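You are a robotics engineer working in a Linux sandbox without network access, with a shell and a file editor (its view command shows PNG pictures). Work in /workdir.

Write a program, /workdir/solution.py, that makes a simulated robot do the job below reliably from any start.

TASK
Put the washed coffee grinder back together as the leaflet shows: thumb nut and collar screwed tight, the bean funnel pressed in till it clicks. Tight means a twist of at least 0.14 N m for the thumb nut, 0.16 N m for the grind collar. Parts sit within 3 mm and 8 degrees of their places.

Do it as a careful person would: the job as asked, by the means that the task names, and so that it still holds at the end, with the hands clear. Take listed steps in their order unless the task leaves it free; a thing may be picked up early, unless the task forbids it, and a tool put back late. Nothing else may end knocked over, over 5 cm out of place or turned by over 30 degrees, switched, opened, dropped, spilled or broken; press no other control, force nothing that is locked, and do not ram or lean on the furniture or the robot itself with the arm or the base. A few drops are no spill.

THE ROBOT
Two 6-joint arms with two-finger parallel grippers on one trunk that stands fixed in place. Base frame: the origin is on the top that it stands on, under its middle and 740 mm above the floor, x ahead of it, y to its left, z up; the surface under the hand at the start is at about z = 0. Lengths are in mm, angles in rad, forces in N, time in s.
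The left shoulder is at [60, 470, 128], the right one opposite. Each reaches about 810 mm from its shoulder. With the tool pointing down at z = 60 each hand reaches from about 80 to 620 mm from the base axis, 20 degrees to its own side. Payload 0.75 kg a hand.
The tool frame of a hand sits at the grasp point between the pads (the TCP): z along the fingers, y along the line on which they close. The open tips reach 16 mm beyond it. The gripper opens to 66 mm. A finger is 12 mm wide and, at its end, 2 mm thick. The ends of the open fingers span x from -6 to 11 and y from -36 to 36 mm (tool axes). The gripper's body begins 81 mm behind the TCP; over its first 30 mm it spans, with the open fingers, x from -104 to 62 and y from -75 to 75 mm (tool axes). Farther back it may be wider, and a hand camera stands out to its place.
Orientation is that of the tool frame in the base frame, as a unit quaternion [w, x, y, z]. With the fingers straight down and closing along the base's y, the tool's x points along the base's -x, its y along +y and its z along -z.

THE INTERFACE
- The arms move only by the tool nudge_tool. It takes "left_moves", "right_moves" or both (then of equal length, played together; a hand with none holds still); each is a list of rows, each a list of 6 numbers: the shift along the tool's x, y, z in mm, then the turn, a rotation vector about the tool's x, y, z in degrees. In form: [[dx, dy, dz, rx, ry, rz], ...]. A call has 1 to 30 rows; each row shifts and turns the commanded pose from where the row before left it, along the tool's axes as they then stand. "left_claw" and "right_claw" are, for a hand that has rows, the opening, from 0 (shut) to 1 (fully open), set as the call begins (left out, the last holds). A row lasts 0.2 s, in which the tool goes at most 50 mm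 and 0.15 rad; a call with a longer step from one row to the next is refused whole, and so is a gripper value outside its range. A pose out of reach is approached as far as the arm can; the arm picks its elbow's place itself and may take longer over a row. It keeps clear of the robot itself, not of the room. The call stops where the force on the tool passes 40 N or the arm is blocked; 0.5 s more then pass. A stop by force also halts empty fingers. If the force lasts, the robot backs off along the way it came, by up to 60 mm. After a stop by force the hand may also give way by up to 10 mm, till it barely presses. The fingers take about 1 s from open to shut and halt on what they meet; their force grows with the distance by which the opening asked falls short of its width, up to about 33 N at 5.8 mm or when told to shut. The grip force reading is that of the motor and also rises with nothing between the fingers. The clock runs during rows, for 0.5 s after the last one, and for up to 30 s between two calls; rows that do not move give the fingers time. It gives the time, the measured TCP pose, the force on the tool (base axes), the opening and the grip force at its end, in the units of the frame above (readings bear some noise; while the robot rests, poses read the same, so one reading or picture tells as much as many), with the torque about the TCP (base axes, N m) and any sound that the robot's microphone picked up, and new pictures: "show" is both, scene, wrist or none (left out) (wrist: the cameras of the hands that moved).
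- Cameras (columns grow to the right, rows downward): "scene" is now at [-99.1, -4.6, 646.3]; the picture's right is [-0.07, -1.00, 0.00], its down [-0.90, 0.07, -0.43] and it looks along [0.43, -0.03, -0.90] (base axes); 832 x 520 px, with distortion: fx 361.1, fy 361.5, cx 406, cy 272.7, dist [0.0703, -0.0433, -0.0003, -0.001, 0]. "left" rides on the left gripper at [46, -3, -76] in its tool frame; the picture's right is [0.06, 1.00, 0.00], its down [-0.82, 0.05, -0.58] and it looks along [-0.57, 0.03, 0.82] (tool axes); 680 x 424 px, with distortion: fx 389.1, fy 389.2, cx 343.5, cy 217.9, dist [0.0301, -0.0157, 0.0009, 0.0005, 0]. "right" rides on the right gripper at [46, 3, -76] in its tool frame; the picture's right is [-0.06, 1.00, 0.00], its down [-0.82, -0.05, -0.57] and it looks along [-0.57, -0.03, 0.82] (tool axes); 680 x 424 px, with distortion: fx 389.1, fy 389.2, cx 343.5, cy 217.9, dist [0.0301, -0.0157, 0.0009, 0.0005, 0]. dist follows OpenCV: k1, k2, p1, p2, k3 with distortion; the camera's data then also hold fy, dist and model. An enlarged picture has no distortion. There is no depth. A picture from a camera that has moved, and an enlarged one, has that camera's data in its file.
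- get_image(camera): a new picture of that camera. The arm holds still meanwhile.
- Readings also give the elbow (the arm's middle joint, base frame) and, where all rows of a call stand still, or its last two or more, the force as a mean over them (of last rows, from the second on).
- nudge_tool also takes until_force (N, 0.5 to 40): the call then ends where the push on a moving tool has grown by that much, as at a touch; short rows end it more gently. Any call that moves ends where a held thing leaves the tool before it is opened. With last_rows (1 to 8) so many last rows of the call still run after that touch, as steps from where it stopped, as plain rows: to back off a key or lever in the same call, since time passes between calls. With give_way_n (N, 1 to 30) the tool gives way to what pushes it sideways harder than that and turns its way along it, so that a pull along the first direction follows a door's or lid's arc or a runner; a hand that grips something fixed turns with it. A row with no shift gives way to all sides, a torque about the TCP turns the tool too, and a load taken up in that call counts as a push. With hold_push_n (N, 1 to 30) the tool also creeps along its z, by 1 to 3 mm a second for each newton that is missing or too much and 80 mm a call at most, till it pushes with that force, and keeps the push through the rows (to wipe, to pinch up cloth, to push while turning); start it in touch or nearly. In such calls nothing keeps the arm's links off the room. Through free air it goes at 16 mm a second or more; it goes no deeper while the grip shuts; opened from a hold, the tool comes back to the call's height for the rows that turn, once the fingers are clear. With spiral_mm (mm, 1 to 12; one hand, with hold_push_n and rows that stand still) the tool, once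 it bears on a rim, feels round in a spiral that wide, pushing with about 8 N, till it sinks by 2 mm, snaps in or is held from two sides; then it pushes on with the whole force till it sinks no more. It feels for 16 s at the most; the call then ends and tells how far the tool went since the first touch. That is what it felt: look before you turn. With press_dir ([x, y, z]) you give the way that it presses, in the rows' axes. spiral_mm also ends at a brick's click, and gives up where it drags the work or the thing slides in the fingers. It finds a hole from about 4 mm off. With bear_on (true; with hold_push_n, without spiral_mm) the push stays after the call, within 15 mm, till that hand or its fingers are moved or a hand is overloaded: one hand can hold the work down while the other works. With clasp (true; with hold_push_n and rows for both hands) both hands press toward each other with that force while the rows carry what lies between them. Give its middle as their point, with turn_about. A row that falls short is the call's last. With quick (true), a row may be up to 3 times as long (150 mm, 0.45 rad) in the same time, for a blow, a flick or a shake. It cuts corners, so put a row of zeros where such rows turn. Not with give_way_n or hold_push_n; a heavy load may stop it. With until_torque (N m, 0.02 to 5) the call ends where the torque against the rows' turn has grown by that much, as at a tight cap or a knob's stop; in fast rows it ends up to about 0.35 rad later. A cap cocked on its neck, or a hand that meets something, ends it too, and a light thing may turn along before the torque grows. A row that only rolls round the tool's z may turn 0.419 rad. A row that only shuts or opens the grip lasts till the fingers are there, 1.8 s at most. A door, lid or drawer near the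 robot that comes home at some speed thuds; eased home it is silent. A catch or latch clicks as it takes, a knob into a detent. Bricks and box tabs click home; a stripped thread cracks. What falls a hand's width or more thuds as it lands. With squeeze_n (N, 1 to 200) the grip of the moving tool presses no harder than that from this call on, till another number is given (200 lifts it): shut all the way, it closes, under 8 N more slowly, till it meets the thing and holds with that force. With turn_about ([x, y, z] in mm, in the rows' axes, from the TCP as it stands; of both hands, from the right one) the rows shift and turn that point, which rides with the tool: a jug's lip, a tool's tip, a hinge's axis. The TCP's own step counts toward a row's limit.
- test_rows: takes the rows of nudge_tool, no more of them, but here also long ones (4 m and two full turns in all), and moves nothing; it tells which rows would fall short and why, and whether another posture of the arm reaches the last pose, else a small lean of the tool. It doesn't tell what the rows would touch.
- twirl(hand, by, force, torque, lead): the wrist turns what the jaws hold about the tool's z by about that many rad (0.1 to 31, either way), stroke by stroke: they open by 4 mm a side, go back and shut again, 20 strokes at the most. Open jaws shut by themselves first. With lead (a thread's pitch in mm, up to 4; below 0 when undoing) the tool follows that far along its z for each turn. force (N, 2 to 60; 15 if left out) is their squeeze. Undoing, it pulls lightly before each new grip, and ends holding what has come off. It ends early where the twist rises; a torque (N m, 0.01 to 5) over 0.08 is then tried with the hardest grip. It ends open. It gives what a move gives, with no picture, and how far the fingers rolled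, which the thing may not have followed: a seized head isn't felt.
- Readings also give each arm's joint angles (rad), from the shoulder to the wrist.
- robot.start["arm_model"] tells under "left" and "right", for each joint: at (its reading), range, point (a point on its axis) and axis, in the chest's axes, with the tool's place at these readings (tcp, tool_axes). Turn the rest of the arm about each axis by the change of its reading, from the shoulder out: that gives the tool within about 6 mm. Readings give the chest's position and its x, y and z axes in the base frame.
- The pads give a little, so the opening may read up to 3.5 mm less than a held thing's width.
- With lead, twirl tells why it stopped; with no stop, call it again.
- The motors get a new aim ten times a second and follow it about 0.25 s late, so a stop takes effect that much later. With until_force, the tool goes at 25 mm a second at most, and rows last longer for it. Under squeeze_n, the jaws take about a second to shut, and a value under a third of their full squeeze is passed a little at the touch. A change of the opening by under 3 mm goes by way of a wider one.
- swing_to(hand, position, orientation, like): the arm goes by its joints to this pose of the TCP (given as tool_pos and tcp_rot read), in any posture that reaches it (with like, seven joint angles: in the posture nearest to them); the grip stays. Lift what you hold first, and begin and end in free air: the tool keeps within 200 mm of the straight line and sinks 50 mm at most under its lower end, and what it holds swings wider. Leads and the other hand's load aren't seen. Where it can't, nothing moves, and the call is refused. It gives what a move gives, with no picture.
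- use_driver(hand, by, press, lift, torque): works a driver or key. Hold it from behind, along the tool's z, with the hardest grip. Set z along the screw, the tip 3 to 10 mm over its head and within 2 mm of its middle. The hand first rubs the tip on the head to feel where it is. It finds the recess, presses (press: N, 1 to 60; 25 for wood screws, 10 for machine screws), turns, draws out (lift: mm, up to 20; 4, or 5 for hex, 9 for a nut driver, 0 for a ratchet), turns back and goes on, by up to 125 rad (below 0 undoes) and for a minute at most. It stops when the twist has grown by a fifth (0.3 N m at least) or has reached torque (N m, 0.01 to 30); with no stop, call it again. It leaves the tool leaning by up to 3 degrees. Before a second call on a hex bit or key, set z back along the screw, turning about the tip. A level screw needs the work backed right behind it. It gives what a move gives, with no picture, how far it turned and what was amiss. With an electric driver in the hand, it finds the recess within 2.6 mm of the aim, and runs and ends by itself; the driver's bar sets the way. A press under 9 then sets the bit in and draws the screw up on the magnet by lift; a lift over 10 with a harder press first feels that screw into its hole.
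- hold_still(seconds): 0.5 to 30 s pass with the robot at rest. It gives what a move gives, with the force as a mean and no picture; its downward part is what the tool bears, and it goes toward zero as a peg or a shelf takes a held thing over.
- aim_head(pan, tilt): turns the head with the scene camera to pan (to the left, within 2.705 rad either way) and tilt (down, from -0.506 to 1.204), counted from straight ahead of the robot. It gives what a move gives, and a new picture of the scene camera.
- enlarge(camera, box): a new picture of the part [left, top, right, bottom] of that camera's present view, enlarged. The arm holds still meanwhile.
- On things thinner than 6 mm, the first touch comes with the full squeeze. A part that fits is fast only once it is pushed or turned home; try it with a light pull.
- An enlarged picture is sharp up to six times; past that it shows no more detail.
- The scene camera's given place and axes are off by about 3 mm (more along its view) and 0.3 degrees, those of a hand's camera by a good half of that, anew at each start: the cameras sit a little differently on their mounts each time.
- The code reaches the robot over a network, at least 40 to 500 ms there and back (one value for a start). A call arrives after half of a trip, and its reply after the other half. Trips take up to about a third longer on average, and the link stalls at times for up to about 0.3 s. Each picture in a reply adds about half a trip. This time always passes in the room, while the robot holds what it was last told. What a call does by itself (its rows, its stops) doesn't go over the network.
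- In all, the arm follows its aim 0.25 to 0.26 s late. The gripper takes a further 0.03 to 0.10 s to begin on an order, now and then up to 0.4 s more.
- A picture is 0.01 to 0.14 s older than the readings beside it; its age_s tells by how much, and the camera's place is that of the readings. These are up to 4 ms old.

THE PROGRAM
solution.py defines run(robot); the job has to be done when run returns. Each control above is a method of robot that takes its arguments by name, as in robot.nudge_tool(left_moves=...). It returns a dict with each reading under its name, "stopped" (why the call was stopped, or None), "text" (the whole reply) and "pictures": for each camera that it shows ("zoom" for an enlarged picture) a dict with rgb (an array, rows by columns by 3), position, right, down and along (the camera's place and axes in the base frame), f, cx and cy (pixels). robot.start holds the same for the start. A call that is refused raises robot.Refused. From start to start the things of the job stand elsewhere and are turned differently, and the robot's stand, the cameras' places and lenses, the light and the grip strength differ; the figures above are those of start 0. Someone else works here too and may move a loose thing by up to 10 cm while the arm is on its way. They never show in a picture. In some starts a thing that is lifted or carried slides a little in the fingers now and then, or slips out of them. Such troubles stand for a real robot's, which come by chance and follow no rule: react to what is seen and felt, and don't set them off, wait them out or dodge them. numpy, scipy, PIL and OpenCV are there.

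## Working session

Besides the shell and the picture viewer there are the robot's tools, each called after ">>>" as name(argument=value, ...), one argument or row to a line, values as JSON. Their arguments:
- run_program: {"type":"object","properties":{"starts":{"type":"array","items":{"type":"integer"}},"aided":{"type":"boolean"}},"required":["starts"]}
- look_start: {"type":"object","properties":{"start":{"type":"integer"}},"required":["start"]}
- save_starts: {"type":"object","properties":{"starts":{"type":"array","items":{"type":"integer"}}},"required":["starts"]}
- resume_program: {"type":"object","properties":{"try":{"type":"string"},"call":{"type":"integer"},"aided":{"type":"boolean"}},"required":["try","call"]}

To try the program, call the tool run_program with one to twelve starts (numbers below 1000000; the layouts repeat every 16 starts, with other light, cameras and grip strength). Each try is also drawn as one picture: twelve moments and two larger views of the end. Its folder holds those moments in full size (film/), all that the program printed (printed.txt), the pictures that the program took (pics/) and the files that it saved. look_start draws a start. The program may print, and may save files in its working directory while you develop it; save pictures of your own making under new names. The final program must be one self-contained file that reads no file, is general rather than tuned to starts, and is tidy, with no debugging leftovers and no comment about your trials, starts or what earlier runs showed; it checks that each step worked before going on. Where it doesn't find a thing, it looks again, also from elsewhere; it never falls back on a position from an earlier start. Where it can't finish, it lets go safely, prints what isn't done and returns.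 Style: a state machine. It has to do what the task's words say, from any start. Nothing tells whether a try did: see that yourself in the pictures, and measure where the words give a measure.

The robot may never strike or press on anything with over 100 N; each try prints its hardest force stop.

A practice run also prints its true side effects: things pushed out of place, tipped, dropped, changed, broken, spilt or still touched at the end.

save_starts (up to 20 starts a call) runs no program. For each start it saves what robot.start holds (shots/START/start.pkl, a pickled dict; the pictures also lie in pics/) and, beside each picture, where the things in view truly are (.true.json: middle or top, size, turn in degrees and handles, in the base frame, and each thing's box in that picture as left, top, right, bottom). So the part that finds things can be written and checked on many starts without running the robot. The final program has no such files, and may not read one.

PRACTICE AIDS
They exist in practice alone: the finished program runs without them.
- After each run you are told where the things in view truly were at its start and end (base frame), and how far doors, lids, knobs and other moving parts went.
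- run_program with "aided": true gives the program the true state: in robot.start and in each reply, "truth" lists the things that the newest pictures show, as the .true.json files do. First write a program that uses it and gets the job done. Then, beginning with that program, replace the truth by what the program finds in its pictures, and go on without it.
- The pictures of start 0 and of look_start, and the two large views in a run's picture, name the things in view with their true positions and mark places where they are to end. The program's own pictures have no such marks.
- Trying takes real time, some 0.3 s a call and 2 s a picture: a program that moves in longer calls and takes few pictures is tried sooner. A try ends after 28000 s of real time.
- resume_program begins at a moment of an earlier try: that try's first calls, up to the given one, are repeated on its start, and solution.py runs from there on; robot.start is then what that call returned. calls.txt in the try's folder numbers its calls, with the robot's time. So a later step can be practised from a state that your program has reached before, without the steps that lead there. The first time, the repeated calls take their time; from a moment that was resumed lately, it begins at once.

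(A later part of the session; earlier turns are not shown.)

```bash
cd /workdir && cat src/j_job.py
```

```text
# ---------------------------------------------------------------- the job

HEAD_POSES = [(0, 0.97), (0.3, 0.85), (-0.3, 0.85)]
MOST_TROUBLES = 7
MOST_LOOKS = 12
ROLL_LIMIT = 2.85
FINGERS = (0, 0, 11)


class Job:
    """The state machine: every state is a method that returns the next one."""

    def __init__(self, robot):
        self.rig = Rig(robot)
        self.todo = list(PARTS)
        self.arm = self.rig.arms[0]
        self.uncalibrated = list(self.rig.arms)
        self.grip = self.rest = self.places = None
        self.surveyed = False
        self.looks, self.turn = 0, 0.0
        self.begin_part()

    def begin_part(self):
        self.troubles = self.attempts = 0
        self.screwed, self.tight = 0.0, False

    @property
    def part(self):
        return self.todo[0]

    def run(self):
        state = self.choose
        while state:
            try:
                state = state()
            except (Trouble, self.rig.robot.Refused) as trouble:
                print("Trouble:", trouble)
                self.troubles += 1
                state = self.recover if self.todo and self.troubles < MOST_TROUBLES + 3 else None
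        if self.todo:
            print("Not done:", ", ".join(part.name for part in self.todo))
        else:
            print("The grinder is put together.")

    def choose(self):
        if not self.todo or self.troubles >= MOST_TROUBLES:
            return self.finish
        if not self.surveyed or self.part in self.missing():
            return self.survey
        return self.inspect if self.rig.carrier[self.part] is BODY else self.plan

    def finish(self):
        for arm in self.rig.arms:
            self.park(arm)

    # Ways through the room.

    def within_reach(self, arm, tool):
        """The pose, leaning about the fingertips as far as the arm needs it to."""
        heading = arm.heading(tool[:3, 3])
        for lean in np.arange(0, 45) * DEG:
            leaning = about(apply(tool, FINGERS), lean * np.array([np.sin(heading), -np.cos(heading), 0])) @ tool
            if in_range(self.rig.joints_for(arm, leaning)):
                return leaning
        raise Trouble("a pose is out of reach")

    def travel(self, arm, tool):
        rig, load = self.rig, self.rig.held(arm)
        points = hand_points(round(arm.gap))
        if load:
            points = np.vstack([points, apply(rig.belief[load], part_points(load))])
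        room = Room(rig, arm)
        way = room.way_to(rig.joints_for(arm, tool), points)
        if way is None and room.clearance([arm.joints], points) < 30:
            rig.drive(arm, room.way_out(points), pace=8)
            way = room.way_to(rig.joints_for(arm, tool), points)
        if way is None:
            raise Trouble("there is no clear way")
        rig.drive(arm, way, pace=20 if load else 45)

    def rise(self, by, pace=12):
        self.rig.slide(self.arm, self.within_reach(self.arm, raised(self.rig.tool(self.arm), by)), pace)

    def park(self, arm):
        tool = shift(*arm.shoulder[:2], 0) @ shift(200, -50 * arm.sign, 300) @ downward(-0.2 * arm.sign)
        if norm(self.rig.tool(arm)[:3, 3] - tool[:3, 3]) > 40:
            self.travel(arm, tool)

    def use(self, arm):
        self.park(self.rig.other(arm))
        self.arm = arm

    def use_nearer_arm(self):
        place = self.rig.where(self.part)[:3, 3]
        self.use(min(self.rig.arms, key=lambda arm: norm(arm.shoulder - place)))

    # Finding out where things are.

    def missing(self):
        return [part for part in self.todo if part not in self.rig.carrier]

    def find(self, view, parts):
        find_parts(self.rig, view, parts, fallen=self.part if self.troubles else None)

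    def survey(self):
        """Looks over the whole table with the head's camera."""
        rig = self.rig
        for arm in rig.arms:
            self.park(arm)
        rig.aim_head(*HEAD_POSES[0 if BODY in rig.carrier else self.troubles % len(HEAD_POSES)])
        view = rig.wide_view(TABLE)
        if not (BODY in rig.carrier and self.follow_grinder(view) or find_body(rig, view)):
            raise Trouble("the grinder is not in sight")
        if not find_leaflet(rig, rig.overview):
            find_leaflet(rig, view)
        for part in self.todo:
            if part in rig.carrier and rig.is_gone(view, part):
                rig.forget(part)
        if self.troubles and self.part not in rig.carrier:
            find_on_seat(rig, view, self.part)
        self.find(view, self.missing())
        self.places, self.looks, self.surveyed = places_to_search(rig, view), 0, True
        return self.calibrate

    def follow_grinder(self, view):
        return self.rig.follow(view, BODY, standing(6, 3), 0.45)

    def watch_grinder(self):
        """Looks with the head's camera whether the grinder still stands where it did."""
        rig = self.rig
        view = rig.close_view(apply(rig.where(BODY), (0, 0, 70)))
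        rig.prepare(view, [BODY])
        in_sight = len(visible_edges(view, BODY.shape, rig.where(BODY))) > 220
        if in_sight and not self.follow_grinder(view) and rig.is_gone(view, BODY):
            raise Trouble("the grinder is not where it was seen")

    def calibrate(self):
        """Each hand looks at its fingers and at the grinder, to learn where it truly is."""
        if not self.uncalibrated:
            return self.seek
        rig, arm = self.rig, self.uncalibrated[0]
        self.use(arm)
        shaft = apply(rig.where(BODY), (SHAFT_X, 0, 260))
        for swing, back, gap in ((0.0, 130, FULL_GAP), (0.7 * arm.sign, 100, 36)):
            tool = shift(*shaft) @ rot_z(arm.heading(shaft) - swing) @ shift(-back, 0, 0) @ downward(0)
            beyond = max(0, norm((tool[:3, 3] - arm.shoulder)[:2]) - 490)
            tool = shift(*beyond * unit((arm.shoulder - tool[:3, 3]) * (1, 1, 0))) @ tool
            if not rig.locate(self.look_from(self.within_reach(arm, tool), gap), BODY):
                raise Trouble("the grinder is not where it was seen")
        self.uncalibrated.pop(0)
        return self.calibrate

    def seek(self):
        """Looks with a hand's camera for the parts that the head's camera did not show."""
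        rig, places = self.rig, self.places
        if not self.missing() or not len(places) or self.looks == MOST_LOOKS:
            if self.part in self.missing():
                raise Trouble("the " + self.part.name + " is not to be found")
            return self.choose
        seeds = places[::max(1, len(places) // 300)]
        gaps = norm(places[:, :2] - seeds[:, None, :2], axis=2)
        gaps = gaps[((gaps < 50) @ places[:, 3]).argmax()]
        spots, self.places = places[gaps < 80, :3], places[gaps > 40]
        self.looks += 1
        for _, arm, tool in cheapest((cost, arm, tool) for arm in rig.arms
                                     for cost, tool in Room(rig, arm).viewpoints(spots[::3], 250)[:1])[:1]:
            self.use(arm)
            view = self.look_from(tool, FULL_GAP)
            rig.locate(view, BODY)
            self.find(view, self.missing())
            rig.prepare(view)
            near = norm(self.places[:, :3] - view.pose[:3, 3], axis=1) < 380
            self.places = self.places[~(near & view.sees(self.places[:, :3]))]
        return self.seek

    def look_from(self, tool, gap):
        rig, arm = self.rig, self.arm
        if abs(arm.gap - gap) > 1:
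            rig.set_gap(arm, gap)
        self.travel(arm, tool)
        view = rig.hand_view(arm)
        rig.check_camera(arm, view)
        return view

    # Picking a part up.

    def plan(self):
        """Chooses the hand and its grip; another good one after each trouble."""
        options = Planner(self.rig, self.part).options(1.2)
        if not options:
            raise Trouble("no hand can take the " + self.part.name)
        good = [option for option in options if option[0] < options[0][0] + 1]
        _, arm, self.grip, self.rest = good[3 * self.troubles % len(good)]
        self.use(arm)
        return self.approach

    def grasp_pose(self, rise=0.0):
        return self.rig.where(self.part) @ self.grip.backed(rise)

    def viewpoint(self, near):
        """A pose from which the hand sees the part; another one after each trouble."""
        spots = apply(self.rig.where(self.part), part_points(self.part))
        options = Room(self.rig, self.arm).viewpoints(spots, 165 + self.part.radius, near)
        if not options:
            raise Trouble("the hand cannot get a view of the " + self.part.name)
        return options[min(2 * self.troubles, len(options) - 1)][1]

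    def find_anew(self, view, part):
        self.rig.forget(part)
        self.find(view, [part])
        if part not in self.rig.carrier:
            raise Trouble("the " + part.name + " is not where it was seen")

    def has_moved(self, view):
        """Finds the part in a hand's view; True if it is not as it was when the grip was chosen."""
        rig, part = self.rig, self.part
        before = rig.where(part)
        if not rig.follow(view, part, standing(6, 6 if has_heading(part, before) else 0, before)):
            self.find_anew(view, part)
        if part is not CHUTE:
            if has_fallen(rig.where(part)) or self.troubles and part.underhold and rig.carrier[part] is None:
                rig.read_ends(view, part)
            if part.period:
                rig.read_turn(view, part)
        change = to_twist(inv(before) @ rig.where(part))
        return norm(change[:3]) > 10 or norm(change[3:]) > 5 * DEG

    def approach(self):
        """Looks at the part and its neighbours from close by."""
        rig, arm = self.rig, self.arm
        view = self.look_from(self.viewpoint(self.grasp_pose()), self.grip.opening)
        moved = self.has_moved(view)
        for other in self.todo[1:]:
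            near = other in rig.carrier and norm((rig.where(other) - rig.where(self.part))[:3, 3]) < 200
            if near and rig.is_gone(view, other):
                self.find_anew(view, other)
                moved = True
        if moved:
            self.plan()
        return self.hover if self.arm is arm else self.approach

    def hover(self):
        """Brings the open fingers over the part, and looks once more."""
        if not self.has_moved(self.look_from(self.grasp_pose(self.grip.rise), self.grip.opening)):
            return self.take
        self.attempts += 1
        if self.attempts > 4:
            raise Trouble("the " + self.part.name + " is seen differently each time")
        return self.plan

    def gripping(self):
        return max(0.6, self.grip.hold.width - 4.5) < self.arm.gap < self.grip.hold.width + 2.5

    def take(self):
        rig, arm, part, grip = self.rig, self.arm, self.part, self.grip
        rig.settle(arm, self.grasp_pose(grip.rise - 3), PAD, level=1.2, height=3)
        rig.settle(arm, self.grasp_pose(), PAD, level=1.2, height=0.9)
        rig.bear(arm)
        rig.set_gap(arm, 0, part.squeeze)
        if not self.gripping():
            raise Trouble("the fingers did not close on the " + part.name)
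        arm.sighted = arm.joints
        rig.hand_over(part, arm, spread([1, 0.7, 0.7], [1, 1.5, 2 if part.period else 0.01], grip.pose))
        squared = about(PAD, 0.7 * grip.skew) @ rig.belief[part]
        centred = inv(about(PAD, 0.3 * grip.skew)) @ inv(grip.square)
        rig.belief.values[part] = shift(0, centred[1, 3] - squared[1, 3], 0) @ squared
        self.rise(30, pace=15)
        self.attempts = 0
        self.sight_part(turn=True)
        return self.carry if self.rest is None else self.set_down

    def look_in_hand(self):
        """A view of the held part, and whether it shows how the part lies between the fingers."""
        rig, arm, part = self.rig, self.arm, self.part
        view = rig.hand_view(arm)
        if not self.gripping():
            raise Trouble("the " + part.name + " is not in the hand")
        pads = inv(rig.belief[part]) @ shift(*PAD)
        rig.belief.loosen(part, spread([0.3, 0.1, 0.3], [0.2, 0.5, 0.2], pads))
        play = spread([3, 0.5, 3], [1.5, 8, 1.5], pads) + spread(0, [0, 0, 3 if part.period else 0])
        return view, rig.follow(view, part, play, 0.25)

    def sight_part(self, turn=False):
        view, seen = self.look_in_hand()
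        if not seen:
            raise Trouble("the " + self.part.name + " does not lie right in the hand")
        if turn and self.part.period and self.part is not CHUTE:
            self.rig.read_turn(view, self.part)
        return view

    def set_down(self):
        """Stands the held part on the table."""
        rig, arm, part = self.rig, self.arm, self.part
        self.travel(arm, self.within_reach(arm, raised(self.rest @ inv(rig.belief[part]), 30)))
        self.look_in_hand()
        rig.settle(arm, raised(self.rest @ inv(rig.belief[part]), 5), rig.belief[part][:3, 3], level=3, height=2)
        rig.slide(arm, raised(self.rest @ inv(rig.belief[part]), -1.5), pace=4, free=False)
        rig.set_gap(arm, self.grip.opening)
        if has_fallen(self.rest):
            rig.hand_over(part, None, standing(5, 5, self.rest))
        else:
            rig.note(part, upright(rig.where(part)), standing(2 + 8 * tilt_of(self.rest), 3 if part.period else 0))
        self.rise(self.grip.rise + 15)
        if not rig.locate(rig.hand_view(arm), part):
            raise Trouble("the " + part.name + " does not stand where it was put")
        return self.choose

    # Putting it in.

    def seat_pose(self, height, x=0.0, y=0.0):
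        """The tool's pose that has the held part over its seat at a height, shifted by x and y."""
        rig, part = self.rig, self.part
        return rig.where(BODY) @ shift(x, y, 0) @ part.seat_at(height, self.turn) @ inv(rig.belief[part])

    def hold_over(self, height, x, level, within, tries):
        """Brings the held part to a height over its seat, shifted by x."""
        underside = self.rig.belief[self.part][:3, 3]
        self.rig.settle(self.arm, self.seat_pose(height, x), underside, level, within, tries, pace=8)

    def on_grinder(self):
        return inv(self.rig.where(BODY)) @ self.rig.where(self.part)

    def height(self):
        return self.on_grinder()[2, 3]

    def aside(self):
        return norm((self.on_grinder() - self.part.seat)[:2, 3])

    def carry(self):
        rig, arm, part = self.rig, self.arm, self.part
        self.watch_grinder()
        options = seat_options(Room(rig, arm, [part]), part, inv(rig.belief[part]), self.grip.hold.width)
        if not options:
            raise Trouble("the " + part.name + " cannot be put in as it is held")
        self.turn = options[0][1]
        self.travel(arm, self.seat_pose(part.approach, part.standoff))
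        return self.align

    def sight_grinder(self, view):
        """Finds the grinder in a view, also by the parts put in last if it shows too little of itself."""
        seen = False
        for thing in [BODY] + PARTS[:PARTS.index(self.part)][:-3:-1]:
            if not seen or self.doubt() > 0.5:
                seen |= self.rig.locate(view, thing, 0.45)
        return seen

    def doubt(self):
        """How far off sideways the part may be from where it is believed to be over the grinder."""
        return np.sqrt(np.linalg.eigvalsh(self.rig.belief.scatter(self.on_grinder)[:2, :2]).max())

    def sight(self):
        rig, arm = self.rig, self.arm
        seen = self.sight_grinder(self.sight_part())
        if not seen:
            rig.belief.loosen(arm.side, np.diag((4 * OFFSET_DRIFT) ** 2) * min(1, norm(arm.joints - arm.sighted)))
        arm.sighted = arm.joints
        if not seen or self.doubt() > 0.6:
            view = rig.close_view(rig.where(self.part)[:3, 3])
            seen |= self.sight_grinder(view)
            rig.locate(view, self.part)
        if not seen:
            raise Trouble("the grinder is not where it was seen")

    def align(self):
        """Brings the held part right over its guide, looking twice on the way down."""
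        part = self.part
        self.sight()
        self.hold_over(part.approach, part.standoff, level=2, within=8, tries=3)
        self.hold_over(part.entry + 9, part.standoff, level=2, within=3, tries=2)
        self.sight()
        self.hold_over(part.entry + 5, 0, level=0.6, within=2.5, tries=8)
        return self.insert if self.aside() < 3 else self.blocked

    def lower(self, rockings):
        """Lowers the held part toward where it is let go, rocking it where it catches."""
        rig, arm, lowest = self.rig, self.arm, self.part.release
        height, stalls = self.height(), 0
        while height > lowest + 1 and stalls <= rockings and self.aside() < 5 and not (stalls and self.is_in(2.5)):
            goal = max(lowest - 1 - stalls, height - 7)
            if stalls:
                ring = [(0.7 + 0.8 * stalls) * np.array([np.cos(a), np.sin(a)]) for a in np.arange(12) * PI / 3]
                path = [rig.joints_for(arm, self.seat_pose(goal, *aside)) for aside in ring + [(0, 0)]]
            else:
                path = rig.straight(arm, self.seat_pose(goal))
            rig.drive(arm, path, pace=4, free=False)
            before, height = height, self.height()
            stalls = 0 if before - height > 2.5 else stalls + 1

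    def is_in(self, slack=3.5):
        """Whether the part has entered its guide, so that it must not be pulled out again."""
        return self.aside() < 5 and self.height() < min(self.part.release + slack, self.part.entry - 0.8)

    def insert(self):
        rig, part = self.rig, self.part
        rig.latched &= part is not FUNNEL
        # Rocking the lid could lever the funnel out of its catch.
        self.lower(max(0, self.attempts - 1) if part is LID else 3)
        if self.needs_click() and self.aside() < 3 and (part is FUNNEL or self.height() < part.entry + 5):
            return self.click_in
        return self.let_go if self.is_in() or part is FUNNEL and rig.latched else self.blocked

    def needs_click(self):
        return self.part in (FUNNEL, GUARD, LID) and not self.rig.latched

    def click_in(self):
        """Presses the funnel, a little harder each time, till its catch is heard."""
        for depth in (3, 7, 12, 18):
            self.rig.slide(self.arm, self.seat_pose(self.height() - depth), pace=3, free=False)
            if self.rig.latched:
                return self.let_go
        self.rig.bear(self.arm)
        return self.blocked

    def blocked(self):
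        self.attempts += 1
        if self.attempts > 3:
            raise Trouble("the " + self.part.name + " does not go in")
        self.rise(max(3, self.part.approach - self.height()), pace=6)
        self.rig.belief.loosen(self.part, spread(1.5, [3, 3, 3 if self.part.period else 0]))
        self.sight_part(turn=self.attempts == 2)
        return self.carry

    def expect_seated(self):
        """Notes the part where it should be once it is in its guide and let go."""
        part, height = self.part, self.part.seat[2, 3]
        if part.thread and not self.tight:
            height = max(height, part.release - self.screwed * part.thread.pitch)
        self.rig.note(part, part.seat_at(height), spread([0.4, 0.4, 1], [1, 1, 2 if part.period else 0]), BODY)

    def let_go(self):
        # The least pull would draw the funnel out of its catch.
        self.rig.bear(self.arm, 4 if self.part is FUNNEL else 0)
        self.rig.set_gap(self.arm, self.grip.hold.width + min(10, self.part.spare + 1))
        self.attempts, self.screwed, self.tight = 0, 0.0, False
        self.expect_seated()
        self.rise(self.grip.rise + 5, pace=8)
        return self.reach_thread if self.part.thread else self.press_seal if self.part is SEAL else self.check

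    def over_shaft(self, height, ahead=0.0):
        """The tool's pose with the fingertips on the shaft's axis at a height, as upright as reach allows."""
        tips = apply(self.rig.where(BODY), (SHAFT_X, 0, height))
        return self.within_reach(self.arm, shift(*tips) @ downward(self.arm.heading(tips)) @ shift(ahead, 0, -15.5))

    def press_seal(self):
        """Presses the seal flat into the collar with the fingertips."""
        rig, top = self.rig, SEAL.seat[2, 3] + SEAL.height
        self.use_nearer_arm()
        if not self.sight_grinder(self.look_from(self.over_shaft(top + 45, -PAD[0]), 38)):
            raise Trouble("the grinder is not where it was seen")
        rig.settle(self.arm, self.over_shaft(top + 27, -PAD[0]), FINGERS, level=1, height=3)
        rig.slide(self.arm, self.over_shaft(top - 1, -PAD[0]), pace=4, free=False)
        self.expect_seated()
        self.rise(30, pace=8)
        return self.check

    # Screwing it tight.

    def rolling_pose(self, rise=0.0):
        """The tool's pose on the screwed part's axis, wound back for a stroke."""
        rig, arm = self.rig, self.arm
        tool = self.over_shaft(self.height() + self.part.thread.tips + rise)
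        return rig.tool(arm, np.r_[rig.joints_for(arm, tool)[:5], -arm.sign * ROLL_LIMIT])

    def stroke_left(self):
        return ROLL_LIMIT - self.arm.sign * self.arm.aim[5]

    def free_run(self):
        """How far the part can surely be turned before it meets its seat."""
        part = self.part
        return 2 * PI * ((part.release - part.seat[2, 3]) / part.thread.pitch - 0.4 - self.screwed)

    def turn_part(self, by, **options):
        arm, part, before = self.arm, self.part, self.arm.joints[5]
        ran = self.rig.roll(arm, by, **options)
        turns = arm.sign * (arm.joints[5] - before) / (2 * PI)
        self.screwed += turns
        self.rig.belief.values[part] = part.seat_at(max(part.seat[2, 3], self.height() - turns * part.thread.pitch))
        return ran

    def reach_thread(self):
        """Brings the nearer hand over the part that sits on its thread."""
        rig, part = self.rig, self.part
        self.use_nearer_arm()
        self.grip = Grip(part, part.holds[0])
        view = self.look_from(self.rolling_pose(self.grip.rise), self.grip.opening)
        if not (self.sight_grinder(view) and self.sight_seated(view) and self.sits_right()):
            raise Trouble("the " + part.name + " is not on its thread")
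        rig.settle(self.arm, self.rolling_pose(self.grip.rise - 3), FINGERS, level=1, height=3)
        return self.regrip

    def regrip(self):
        rig, arm, part = self.rig, self.arm, self.part
        if self.free_run() < -6 * PI:
            self.screwed = 0.0
            raise Trouble("the " + part.name + " does not get tight")
        rig.settle(arm, self.rolling_pose(), FINGERS, level=1, height=1.5, tries=4)
        if not self.screwed:
            rig.bear(arm)
        rig.set_gap(arm, 0, part.thread.squeeze)
        if not self.gripping():
            raise Trouble("the fingers did not close on the " + part.name)
        rig.bear(arm, part.thread.pitch + 1 if self.screwed else 7)
        if not self.holds_only_part():
            return self.slacken
        return self.catch_thread if not self.screwed else self.screw if self.free_run() > 1 else self.tighten

    def hand_height(self):
        return apply(self.rig.tool(self.arm), FINGERTIP[0])[2]

    def holds_only_part(self):
        """Whether the fingertips are well on the part, and clear of what is under it."""
        return 1.5 < self.hand_height() - self.height() < self.part.height - 4

    def slacken(self):
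        self.attempts += 1
        if self.attempts > 5:
            raise Trouble("the fingers get no good hold on the " + self.part.name)
        return self.wind_back

    def catch_thread(self):
        """Turns the part while bearing on it; it misses its thread if the hand drifts upward."""
        for push in (10, 13, 0):
            before = self.hand_height()
            ran = self.turn_part(1.3, until_torque=self.part.thread.tight)
            if self.hand_height() < before + 0.6:
                return self.screw if ran else self.tighten
            self.screwed = 0.0
            self.expect_seated()
            self.rig.bear(self.arm, push)
        return self.slacken

    def screw(self):
        """Runs the part down its thread for one stroke."""
        self.attempts, stroke = 0, min(self.stroke_left() - 0.2, self.free_run())
        return self.wind_back if self.turn_part(stroke, until_torque=self.part.thread.tight) else self.tighten

    def wind_back(self):
        self.rig.set_gap(self.arm, self.grip.hold.width + 12)
        if not self.rig.roll(self.arm, self.stroke_left() - 2 * ROLL_LIMIT):
            raise Trouble("the hand cannot turn back")
        return self.regrip

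    def tighten(self):
        """Turns on step by step, till the part is felt to withstand well over the twist asked for."""
        rig, arm, tight = self.rig, self.arm, self.part.thread.tight
        felt = [0.0, tight]
        while not (felt[-1] > 3 * tight and felt[-2] > tight) and sum(twist > 1.5 * tight for twist in felt) < 8:
            loose = felt[-1] < 0.6 * tight
            if self.stroke_left() < (0.6 if loose else 0) or not self.holds_only_part():
                return self.wind_back
            self.turn_part(0.2 if loose else 0.04)
            felt.append(rig.twist(arm))
        print("The", self.part.name, "withstands %.2f N m." % np.median(felt[-3:]))
        self.tight = True
        rig.set_gap(arm, self.grip.hold.width + 12)
        self.expect_seated()
        self.rise(self.grip.rise + 5, pace=8)
        rig.belief.loosen(BODY, standing(0.7, 0.4))
        self.watch_grinder()
        return self.check

    # Checking, and putting right.

    def sight_seated(self, view):
        play = spread([2.5, 2.5, 7], [5, 5, 4 if self.part.period else 0])
        return self.rig.follow(view, self.part, play, self.part.clarity - 0.05)

    def sits_right(self):
        part, seated = self.part, self.part.seat[2, 3]
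        highest = part.release if part.thread and not self.tight else seated
        level = tilt_of(self.on_grinder()) < min(6 * DEG, 2.2 / part.radius)
        return level and self.aside() < 2.5 and seated - part.leeway < self.height() < highest + part.leeway

    def verify(self, view):
        """Whether a hand's view shows the part in its place, with the funnel in its catch."""
        rig, part = self.rig, self.part
        if not self.sight_grinder(view):
            view = rig.close_view(rig.where(part)[:3, 3])
            self.sight_grinder(view)
        if not self.sight_seated(view):
            rig.forget(part)
            raise Trouble("the " + part.name + " is not to be seen in its place")
        return self.sits_right() and not self.needs_click()

    def check(self):
        """Looks whether the part has come to sit in its place."""
        if not self.verify(self.rig.hand_view(self.arm)):
            raise Trouble("the " + self.part.name + " does not sit right")
        return self.tick_off

    def inspect(self):
        """Takes a second look at the part on the grinder, and takes it off again if it sits badly."""
        self.use_nearer_arm()
        self.expect_seated()
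        right = self.verify(self.look_from(self.viewpoint(None), FULL_GAP))
        if right and (self.tight or not self.part.thread):
            return self.tick_off
        self.tight = False
        if self.part.thread and (right or self.is_in()):
            return self.reach_thread
        return self.press_seal if self.part is SEAL and self.aside() < 4 else self.plan

    def tick_off(self):
        print("The", self.todo.pop(0).name, "is in place.")
        self.begin_part()
        return self.choose

    def recover(self):
        """Frees the hand after a trouble, so that the table can be looked over anew."""
        rig, arm = self.rig, self.arm
        self.surveyed, self.attempts = False, 0
        for side in ("left", "right"):
            rig.belief.loosen(side, np.diag(OFFSET_DRIFT ** 2))
        part = rig.held(arm)
        if part and self.gripping():
            return self.let_go if self.is_in() else self.put_back
        rig.forget(part)
        if self.grip and rig.tool(arm)[2, 3] < 330:
            rig.set_gap(arm, max(arm.gap, self.grip.hold.width + 8))
            self.rise(self.grip.rise + 15, pace=8)
        return self.choose

    def put_back(self):
        """Chooses a free spot for the held part."""
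        rig, arm, part = self.rig, self.arm, self.part
        if self.aside() < 30:
            self.rise(max(3, part.approach - self.height()), pace=4)
        planner = Planner(rig, part)
        options = cheapest(option for spot in planner.free_spots()
                           for option in rest_options(planner.rooms[arm], self.grip, spot))
        if not options:
            raise Trouble("there is no room to put the " + part.name + " down")
        self.rest = options[0][1]
        return self.set_down


def run(robot):
    Job(robot).run()
```

```bash
cd /workdir && cat src/h_plan.py
```

```text
# ---------------------------------------------------------------- choosing grips and ways

FINGERTIP = np.array([(-1.3, 0, 15.5), (8.6, 0, 15.5)])
FINGER = np.array([[(-1.3, 0, 15.5), (8.6, 0, 15.5), (8.6, 2, 15.5), (-1.3, 2, 15.5)],
                   [(-15.3, 3.6, -25), (16.5, 4.3, -25), (16.7, 19.2, -25), (-15.3, 19.2, -25)],
                   [(-30, 5, -62), (30, 5, -62), (30, 29, -62), (-30, 29, -62)]])
PAD = (3.6, 0, 11)
POLE = Group(post(55, 0, 35), rod(np.zeros(3), np.array([-130.0, 0, 600]), 28))
ARM_BASE = Group(post(105, 0, 25), box((-85, 85), (-85, 85), (0, 50)), post(75, 0, 150))


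def grid_points(xs, ys, zs, pitch):
    axes = [np.linspace(a, b, int((b - a) / pitch) + 2) if b > a else [a] for a, b in (xs, ys, zs)]
    return np.stack(np.meshgrid(*axes), -1).reshape(-1, 3)


@functools.lru_cache(256)
def hand_points(gap, above=15.5):
    """Points all over a hand with its fingers `gap` apart, from `above` on its z upward."""
    finger = np.vstack([np.linspace(a, b, 5).reshape(-1, 3) for a, b in zip(FINGER, FINGER[1:])])
    finger = finger[finger[:, 2] <= above] + (0, gap / 2, 0)
    rail, *rest = [grid_points(*b, pitch) for b, pitch in zip(HAND_BOXES, (22, 26, 45, 30))]
    rail[:, 0] *= np.interp(np.abs(rail[:, 1]), (20, 75), (1, 0.65))
    return np.vstack([rail, *rest, finger, finger * (1, -1, 1)])


def part_points(part):
    rim = part.radius * np.c_[np.cos(TURNS[::2]), np.sin(TURNS[::2]), np.zeros(12)]
    return np.vstack([rim, rim + (0, 0, part.height), rim / 2])


def raised(at, by):
    return shift(0, 0, by) @ at


def upright(at):
    return shift(at[0, 3], at[1, 3], 0) @ rot_z(yaw_of(at))


def has_fallen(at):
    return tilt_of(at) > 35 * DEG


def is_upside_down(at):
    return tilt_of(at) > 145 * DEG


def about(point, turn):
    """A rotation, given as a vector, about a point."""
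    return shift(*point) @ from_twist(np.r_[0, 0, 0, turn]) @ shift(*np.negative(point))


def cheapest(options):
    return sorted((option for option in options if option[0] < np.inf), key=lambda option: option[0])


class Grip:
    """The tool's pose in a part's frame.

    It leans about the line on which the fingers close.  Where room is short it also stands
    askew to the part, which then squares itself up between the closing fingers.
    resting: the part's pose on the table if it is put down again.
    """

    def __init__(self, part, hold, turn=0.0, lean=0.0, skew=(0, 0)):
        self.hold, self.lean, self.skew = hold, lean, np.array([skew[0], 0, skew[1]])
        self.opening = min(FULL_GAP, hold.width + 2 * part.spare + 50 * norm(skew))
        self.rise = part.height - hold.tips + 10
        tool = downward(turn, lean)
        x, y, _ = apply(rot_z(turn), (*hold.spot, 0)) - apply(tool, PAD)
        self.square = shift(x, y, hold.tips - apply(tool, FINGERTIP)[:, 2].min()) @ tool
        self.pose = self.square @ about(PAD, self.skew)
        self.cost = 2.5 * lean ** 2 + 0.5 * (lean < 0) + 4 * norm(skew)
        self.back, self.resting = np.array([0, 0, 1.0]), np.eye(4)

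    def backed(self, by):
        return shift(*by * self.back) @ self.pose


class Righting(Grip):
    """A grip on a fallen part, which is approached along the fingers.

    A lying part is stood up, if need be on an edge from which it tips upright.  One that is
    upside down is laid on its side.  A grip that can do neither only moves it to where there is room.
    """

    def __init__(self, part, at, hold, turn, lean, skew):
        super().__init__(part, hold, turn, lean, skew)
        start, angle, turns_it = np.eye(4), lean - np.clip(lean, -44 * DEG, 44 * DEG), abs(lean) < 80 * DEG
        if is_upside_down(at):
            self.square, self.pose = part.flip @ self.square, part.flip @ self.pose
            start, turns_it = part.flip, abs(lean) > 30 * DEG
            angle = np.sign(lean) * min(PI / 2, PI - tilt_of(part.rests[1]))
        if not turns_it:
            start, angle, self.cost = at, 0.0, 8.0 + 4 * norm(skew)
        self.back, self.rise = -self.pose[:3, 2], max(self.rise, part.radius + 16)
        rest = about(np.zeros(3), angle * (start @ self.square)[:3, 1]) @ start
        x, y, _ = apply(rest, (0, 0, part.height / 2))
        self.resting = shift(-x, -y, -apply(rest, part.points)[:, 2].min()) @ rest


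def all_grips(part, at=np.eye(4)):
    """The grips for a part that rests at a pose."""
    if not has_fallen(at):
        return [Grip(part, hold, *way) for hold in part.holds
                for way in itertools.product(hold.turns, hold.leans, hold.skews)]
    holds, steep = ([part.underhold], []) if is_upside_down(at) else (part.holds, [*STEEP_LEANS, *-STEEP_LEANS])
    return [Righting(part, at, hold, *way) for hold in holds
            for way in itertools.product(hold.turns, [*hold.leans, *steep], hold.skews)]


class Room:
    """What an arm has to keep clear of while the other arm is parked."""

    def __init__(self, rig, arm, without=()):
        self.rig, self.arm = rig, arm
        self.solids = [(thing.hull, inv(rig.where(thing)), thing.radius) for thing in rig.carrier
                       if thing not in without and rig.carrier[thing] is not arm]
        self.solids += [(POLE, np.eye(4), 170)] + [(ARM_BASE, shift(*-a.shoulder[:2], 0), 120)
                                                   for a in rig.arms]
        self.wall = max([620] + [rig.where(t)[0, 3] + min(t.radius, 100) + 20 for t in rig.carrier])

    def distances(self, points, most=60.0):
        found = np.minimum(most, self.wall - points[:, 0])
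        for hull, back, radius in self.solids:
            local = apply(back, points)
            near = np.hypot(local[:, 0], local[:, 1]) < radius + most
            if near.any():
                found[near] = np.minimum(found[near], hull.distance(local[near]))
        return found

    def clearance(self, postures, points, low=1.0):
        """The least room, over some joint angles, for the forearm and points that ride on the tool.

        Room above the table counts `low` times.
        """
        links = [self.arm.links(q + self.rig.belief[self.arm.side]) for q in postures]
        hand = np.vstack([apply(tool, points) for _, tool in links])
        forearm = np.vstack([np.linspace(apply(tool, (0, 0, -HAND_LENGTH)), elbow, 10) for elbow, tool in links])
        return min(self.distances(hand).min(), self.distances(forearm, 90).min() - 32, low * hand[:, 2].min())

    def strain(self, q):
        """How awkward a posture is for the arm; infinite out of its range."""
        if not in_range(q) or levers(q) @ (UPPER_ARM, FOREARM, 0) < 140:
            return np.inf
        edge = np.minimum(q - JOINT_LOW, JOINT_HIGH - q).clip(None, 0.3) / 0.3
        return 0.5 * q[3] ** 2 + 0.04 * q[5] ** 2 + ((1 - edge) ** 2).sum()

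    def cost(self, tools, points, wanted=25):
        """How awkward and tight the worst of some tool poses is."""
        postures = [self.rig.joints_for(self.arm, tool) for tool in tools]
        if not all(map(in_range, postures)):
            return np.inf
        room = self.clearance(postures, points, low=wanted)
        tight = 3 * max(0, 1 - room / wanted) ** 2 + 0.5 * max(0, 10 - room) if room > 1.5 else np.inf
        return max(map(self.strain, postures)) + tight

    def way_to(self, goal, points):
        """Joint angles to pass on the way to `goal`, well clear of everything; None if none."""
        start = self.arm.joints

        def clear(a, b):
            count = int(np.abs(b - a) @ [500, 500, 400, 250, 250, 100] / 22) + 2
            return self.clearance(np.linspace(a, b, count), points)

        ends = [min(30, clear(q, q) - 2) for q in (start, goal)]
        if clear(start, goal) >= min(ends):
            return [goal]
        rng, best = np.random.default_rng(0), (-np.inf, None)
        for attempt in range(120):
            bold = 0.15 + attempt / 150
            vias = [start + share * (goal - start) + bold * rng.normal([0, -0.7, 0.1, 0, 0.2, 0],
                                                                       [0.3, 0.5, 0.7, 0, 0.5, 0])
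                    for share in sorted(rng.uniform([0, 0.5], [0.5, 1]))]
            if max(map(self.strain, vias)) == np.inf:
                continue
            room = np.inf
            for a, b, need in zip([start, *vias], [*vias, goal], (ends[0], 30, ends[1])):
                room = min(room, clear(a, b) - need)
                if room < best[0]:
                    break
            if room > best[0]:
                best = room, [*vias, goal]
            if room >= 0:
                break
        return best[1] if best[0] > -min(12, min(ends) / 2) else None

    def way_out(self, points):
        """Joint angles along the short straight move that gains the most room."""
        tool, ways = self.rig.tool(self.arm), []
        for direction in filter(any, itertools.product((-1, 0, 1), (-1, 0, 1), (0, 1))):
            way = self.rig.straight(self.arm, shift(*60 * unit(np.array(direction))) @ tool)
            if all(map(in_range, way)):
                ways.append((-3 * self.clearance(way, points) - self.clearance(way[-1:], points), way))
        return cheapest(ways)[0][1] if ways else []

    def viewpoints(self, spots, distance, near=None):
        """Tool poses from which the hand's camera sees some spots, cheapest first: (cost, pose)."""
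        arm, middle, options = self.arm, spots.mean(0), []
        lens, points = self.rig.lenses[arm], hand_points(FULL_GAP)
        lens.blockers = [Group(*[(hull, inv(back)) for hull, back, _ in self.solids])]
        for swing in np.arange(-4, 5) * 0.3:
            for lean in np.array([-24, -12, 0, 12, 24]) * DEG:
                for away in distance * np.array([1, 1.3, 1.7]):
                    tool = downward(arm.heading(middle) + swing, lean)
                    camera = tool @ self.rig.belief[arm.side, "camera"]
                    move = shift(*(middle - apply(camera, (0, -0.15 * away, away))))
                    cost = self.cost([move @ tool], points, wanted=45) + away / distance + lean ** 2
                    if cost < np.inf:
                        lens.pose = move @ camera
                        cost += 5 * (1 - lens.sees(spots).mean())
                        if near is not None:
                            cost += 0.5 * norm(to_twist(inv(near) @ tool)[3:])
                        options.append((cost, move @ tool))
        return cheapest(options)


def take_cost(room, grip, at):
    return room.cost([at @ grip.pose, at @ grip.backed(grip.rise)], hand_points(grip.opening))


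def seat_options(room, part, grip_pose, width, headroom=0.0):
    """Ways to hold a part over its seat, cheapest first: (cost, the part's turn)."""
    body, points = room.rig.where(BODY), hand_points(min(FULL_GAP, width + 8), above=-20)
    turns = np.arange(0, 2 * PI - 0.01, part.period) if part.period else TURNS
    return cheapest((room.cost([body @ part.seat_at(z, turn) @ grip_pose
                                for z in (part.release, part.approach + headroom)], points, wanted=15), turn)
                    for turn in turns)


def rest_options(room, grip, spot):
    """Ways to hold a part on a spot of the table, cheapest first: (cost, the part's pose)."""
    across = (grip.resting @ grip.square)[:3, 1]
    facing = room.arm.heading(spot[:3, 3]) - np.arctan2(-across[0], across[1])
    poses = [spot @ rot_z(facing + turn) @ grip.resting for turn in np.arange(-3, 4) * PI / 6]
    return cheapest((room.cost([at @ grip.square, raised(at @ grip.square, grip.rise)],
                               hand_points(grip.opening)), at) for at in poses)


class Planner:
    """Chooses how one part gets to its seat: at once, or by way of a handier spot."""

    def __init__(self, rig, part):
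        self.rig, self.part, self.grips = rig, part, all_grips(part)
        self.rooms = {arm: Room(rig, arm, [part]) for arm in rig.arms}
        self.seatings = {}

    def takes(self, at):
        """Ways to take the part where it stands at a pose, cheapest first: (cost, arm, grip)."""
        grips = all_grips(self.part, at) if has_fallen(at) else self.grips
        return cheapest((take_cost(room, grip, at) + grip.cost, arm, grip)
                        for arm, room in self.rooms.items() for grip in grips)

    def seat_cost(self, arm, grip):
        period = self.part.period
        key = arm, grip.hold, grip.lean, period and round(yaw_of(grip.square @ rot_x(PI)) % period, 2)
        if key not in self.seatings:
            seats = grip.hold.seats and grip.lean in grip.hold.leans
            options = seats and seat_options(self.rooms[arm], self.part, grip.square, grip.hold.width, 15)
            self.seatings[key] = options[0][0] if options else np.inf
        return self.seatings[key]

    def direct(self, at):
        return cheapest((cost + self.seat_cost(arm, grip), arm, grip, None) for cost, arm, grip in self.takes(at))

    def free_spots(self):
        room, points = self.rooms[self.rig.arms[0]], part_points(self.part)
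        spots = [shift(x, y, 0) for x in range(150, 480, 40) for y in range(-240, 241, 40)]
        return [spot for spot in spots if room.distances(apply(spot, points)).min() > 32]

    def relays(self, at):
        takes = {}
        for take in self.takes(at):
            takes.setdefault((take[1], take[2].hold, take[2].lean), take)
        lasts = cheapest((self.seat_cost(arm, grip) + grip.cost, arm, grip)
                         for arm in self.rig.arms for grip in self.grips)
        legs, keyed = [], self.part.period == 2 * PI
        for _, placer, last in lasts[:1]:
            for spot in self.free_spots():
                for second, _ in rest_options(self.rooms[placer], last, spot)[:1]:
                    firsts = ([(cost + more, arm, grip, rest)
                               for more, rest in rest_options(self.rooms[arm], grip, spot)[:7 if keyed else 1]]
                              for cost, arm, grip in takes.values())
                    legs += [(leg[0] + second, leg) for leg in next(filter(None, firsts), [])]
        return cheapest((then[0] + first / 2, arm, grip, rest)
                        for _, (first, arm, grip, rest) in cheapest(legs)[:30 if keyed else 6]
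                        for then in self.direct(upright(rest))[:1])

    def options(self, relay_cost):
        """All the ways, cheapest first: (cost, arm, grip, resting pose or None)."""
        at = self.rig.where(self.part)
        options = self.direct(at)
        if not options or options[0][0] > relay_cost:
            options += [(cost + relay_cost, *rest) for cost, *rest in self.relays(at)]
        return cheapest(options)
```

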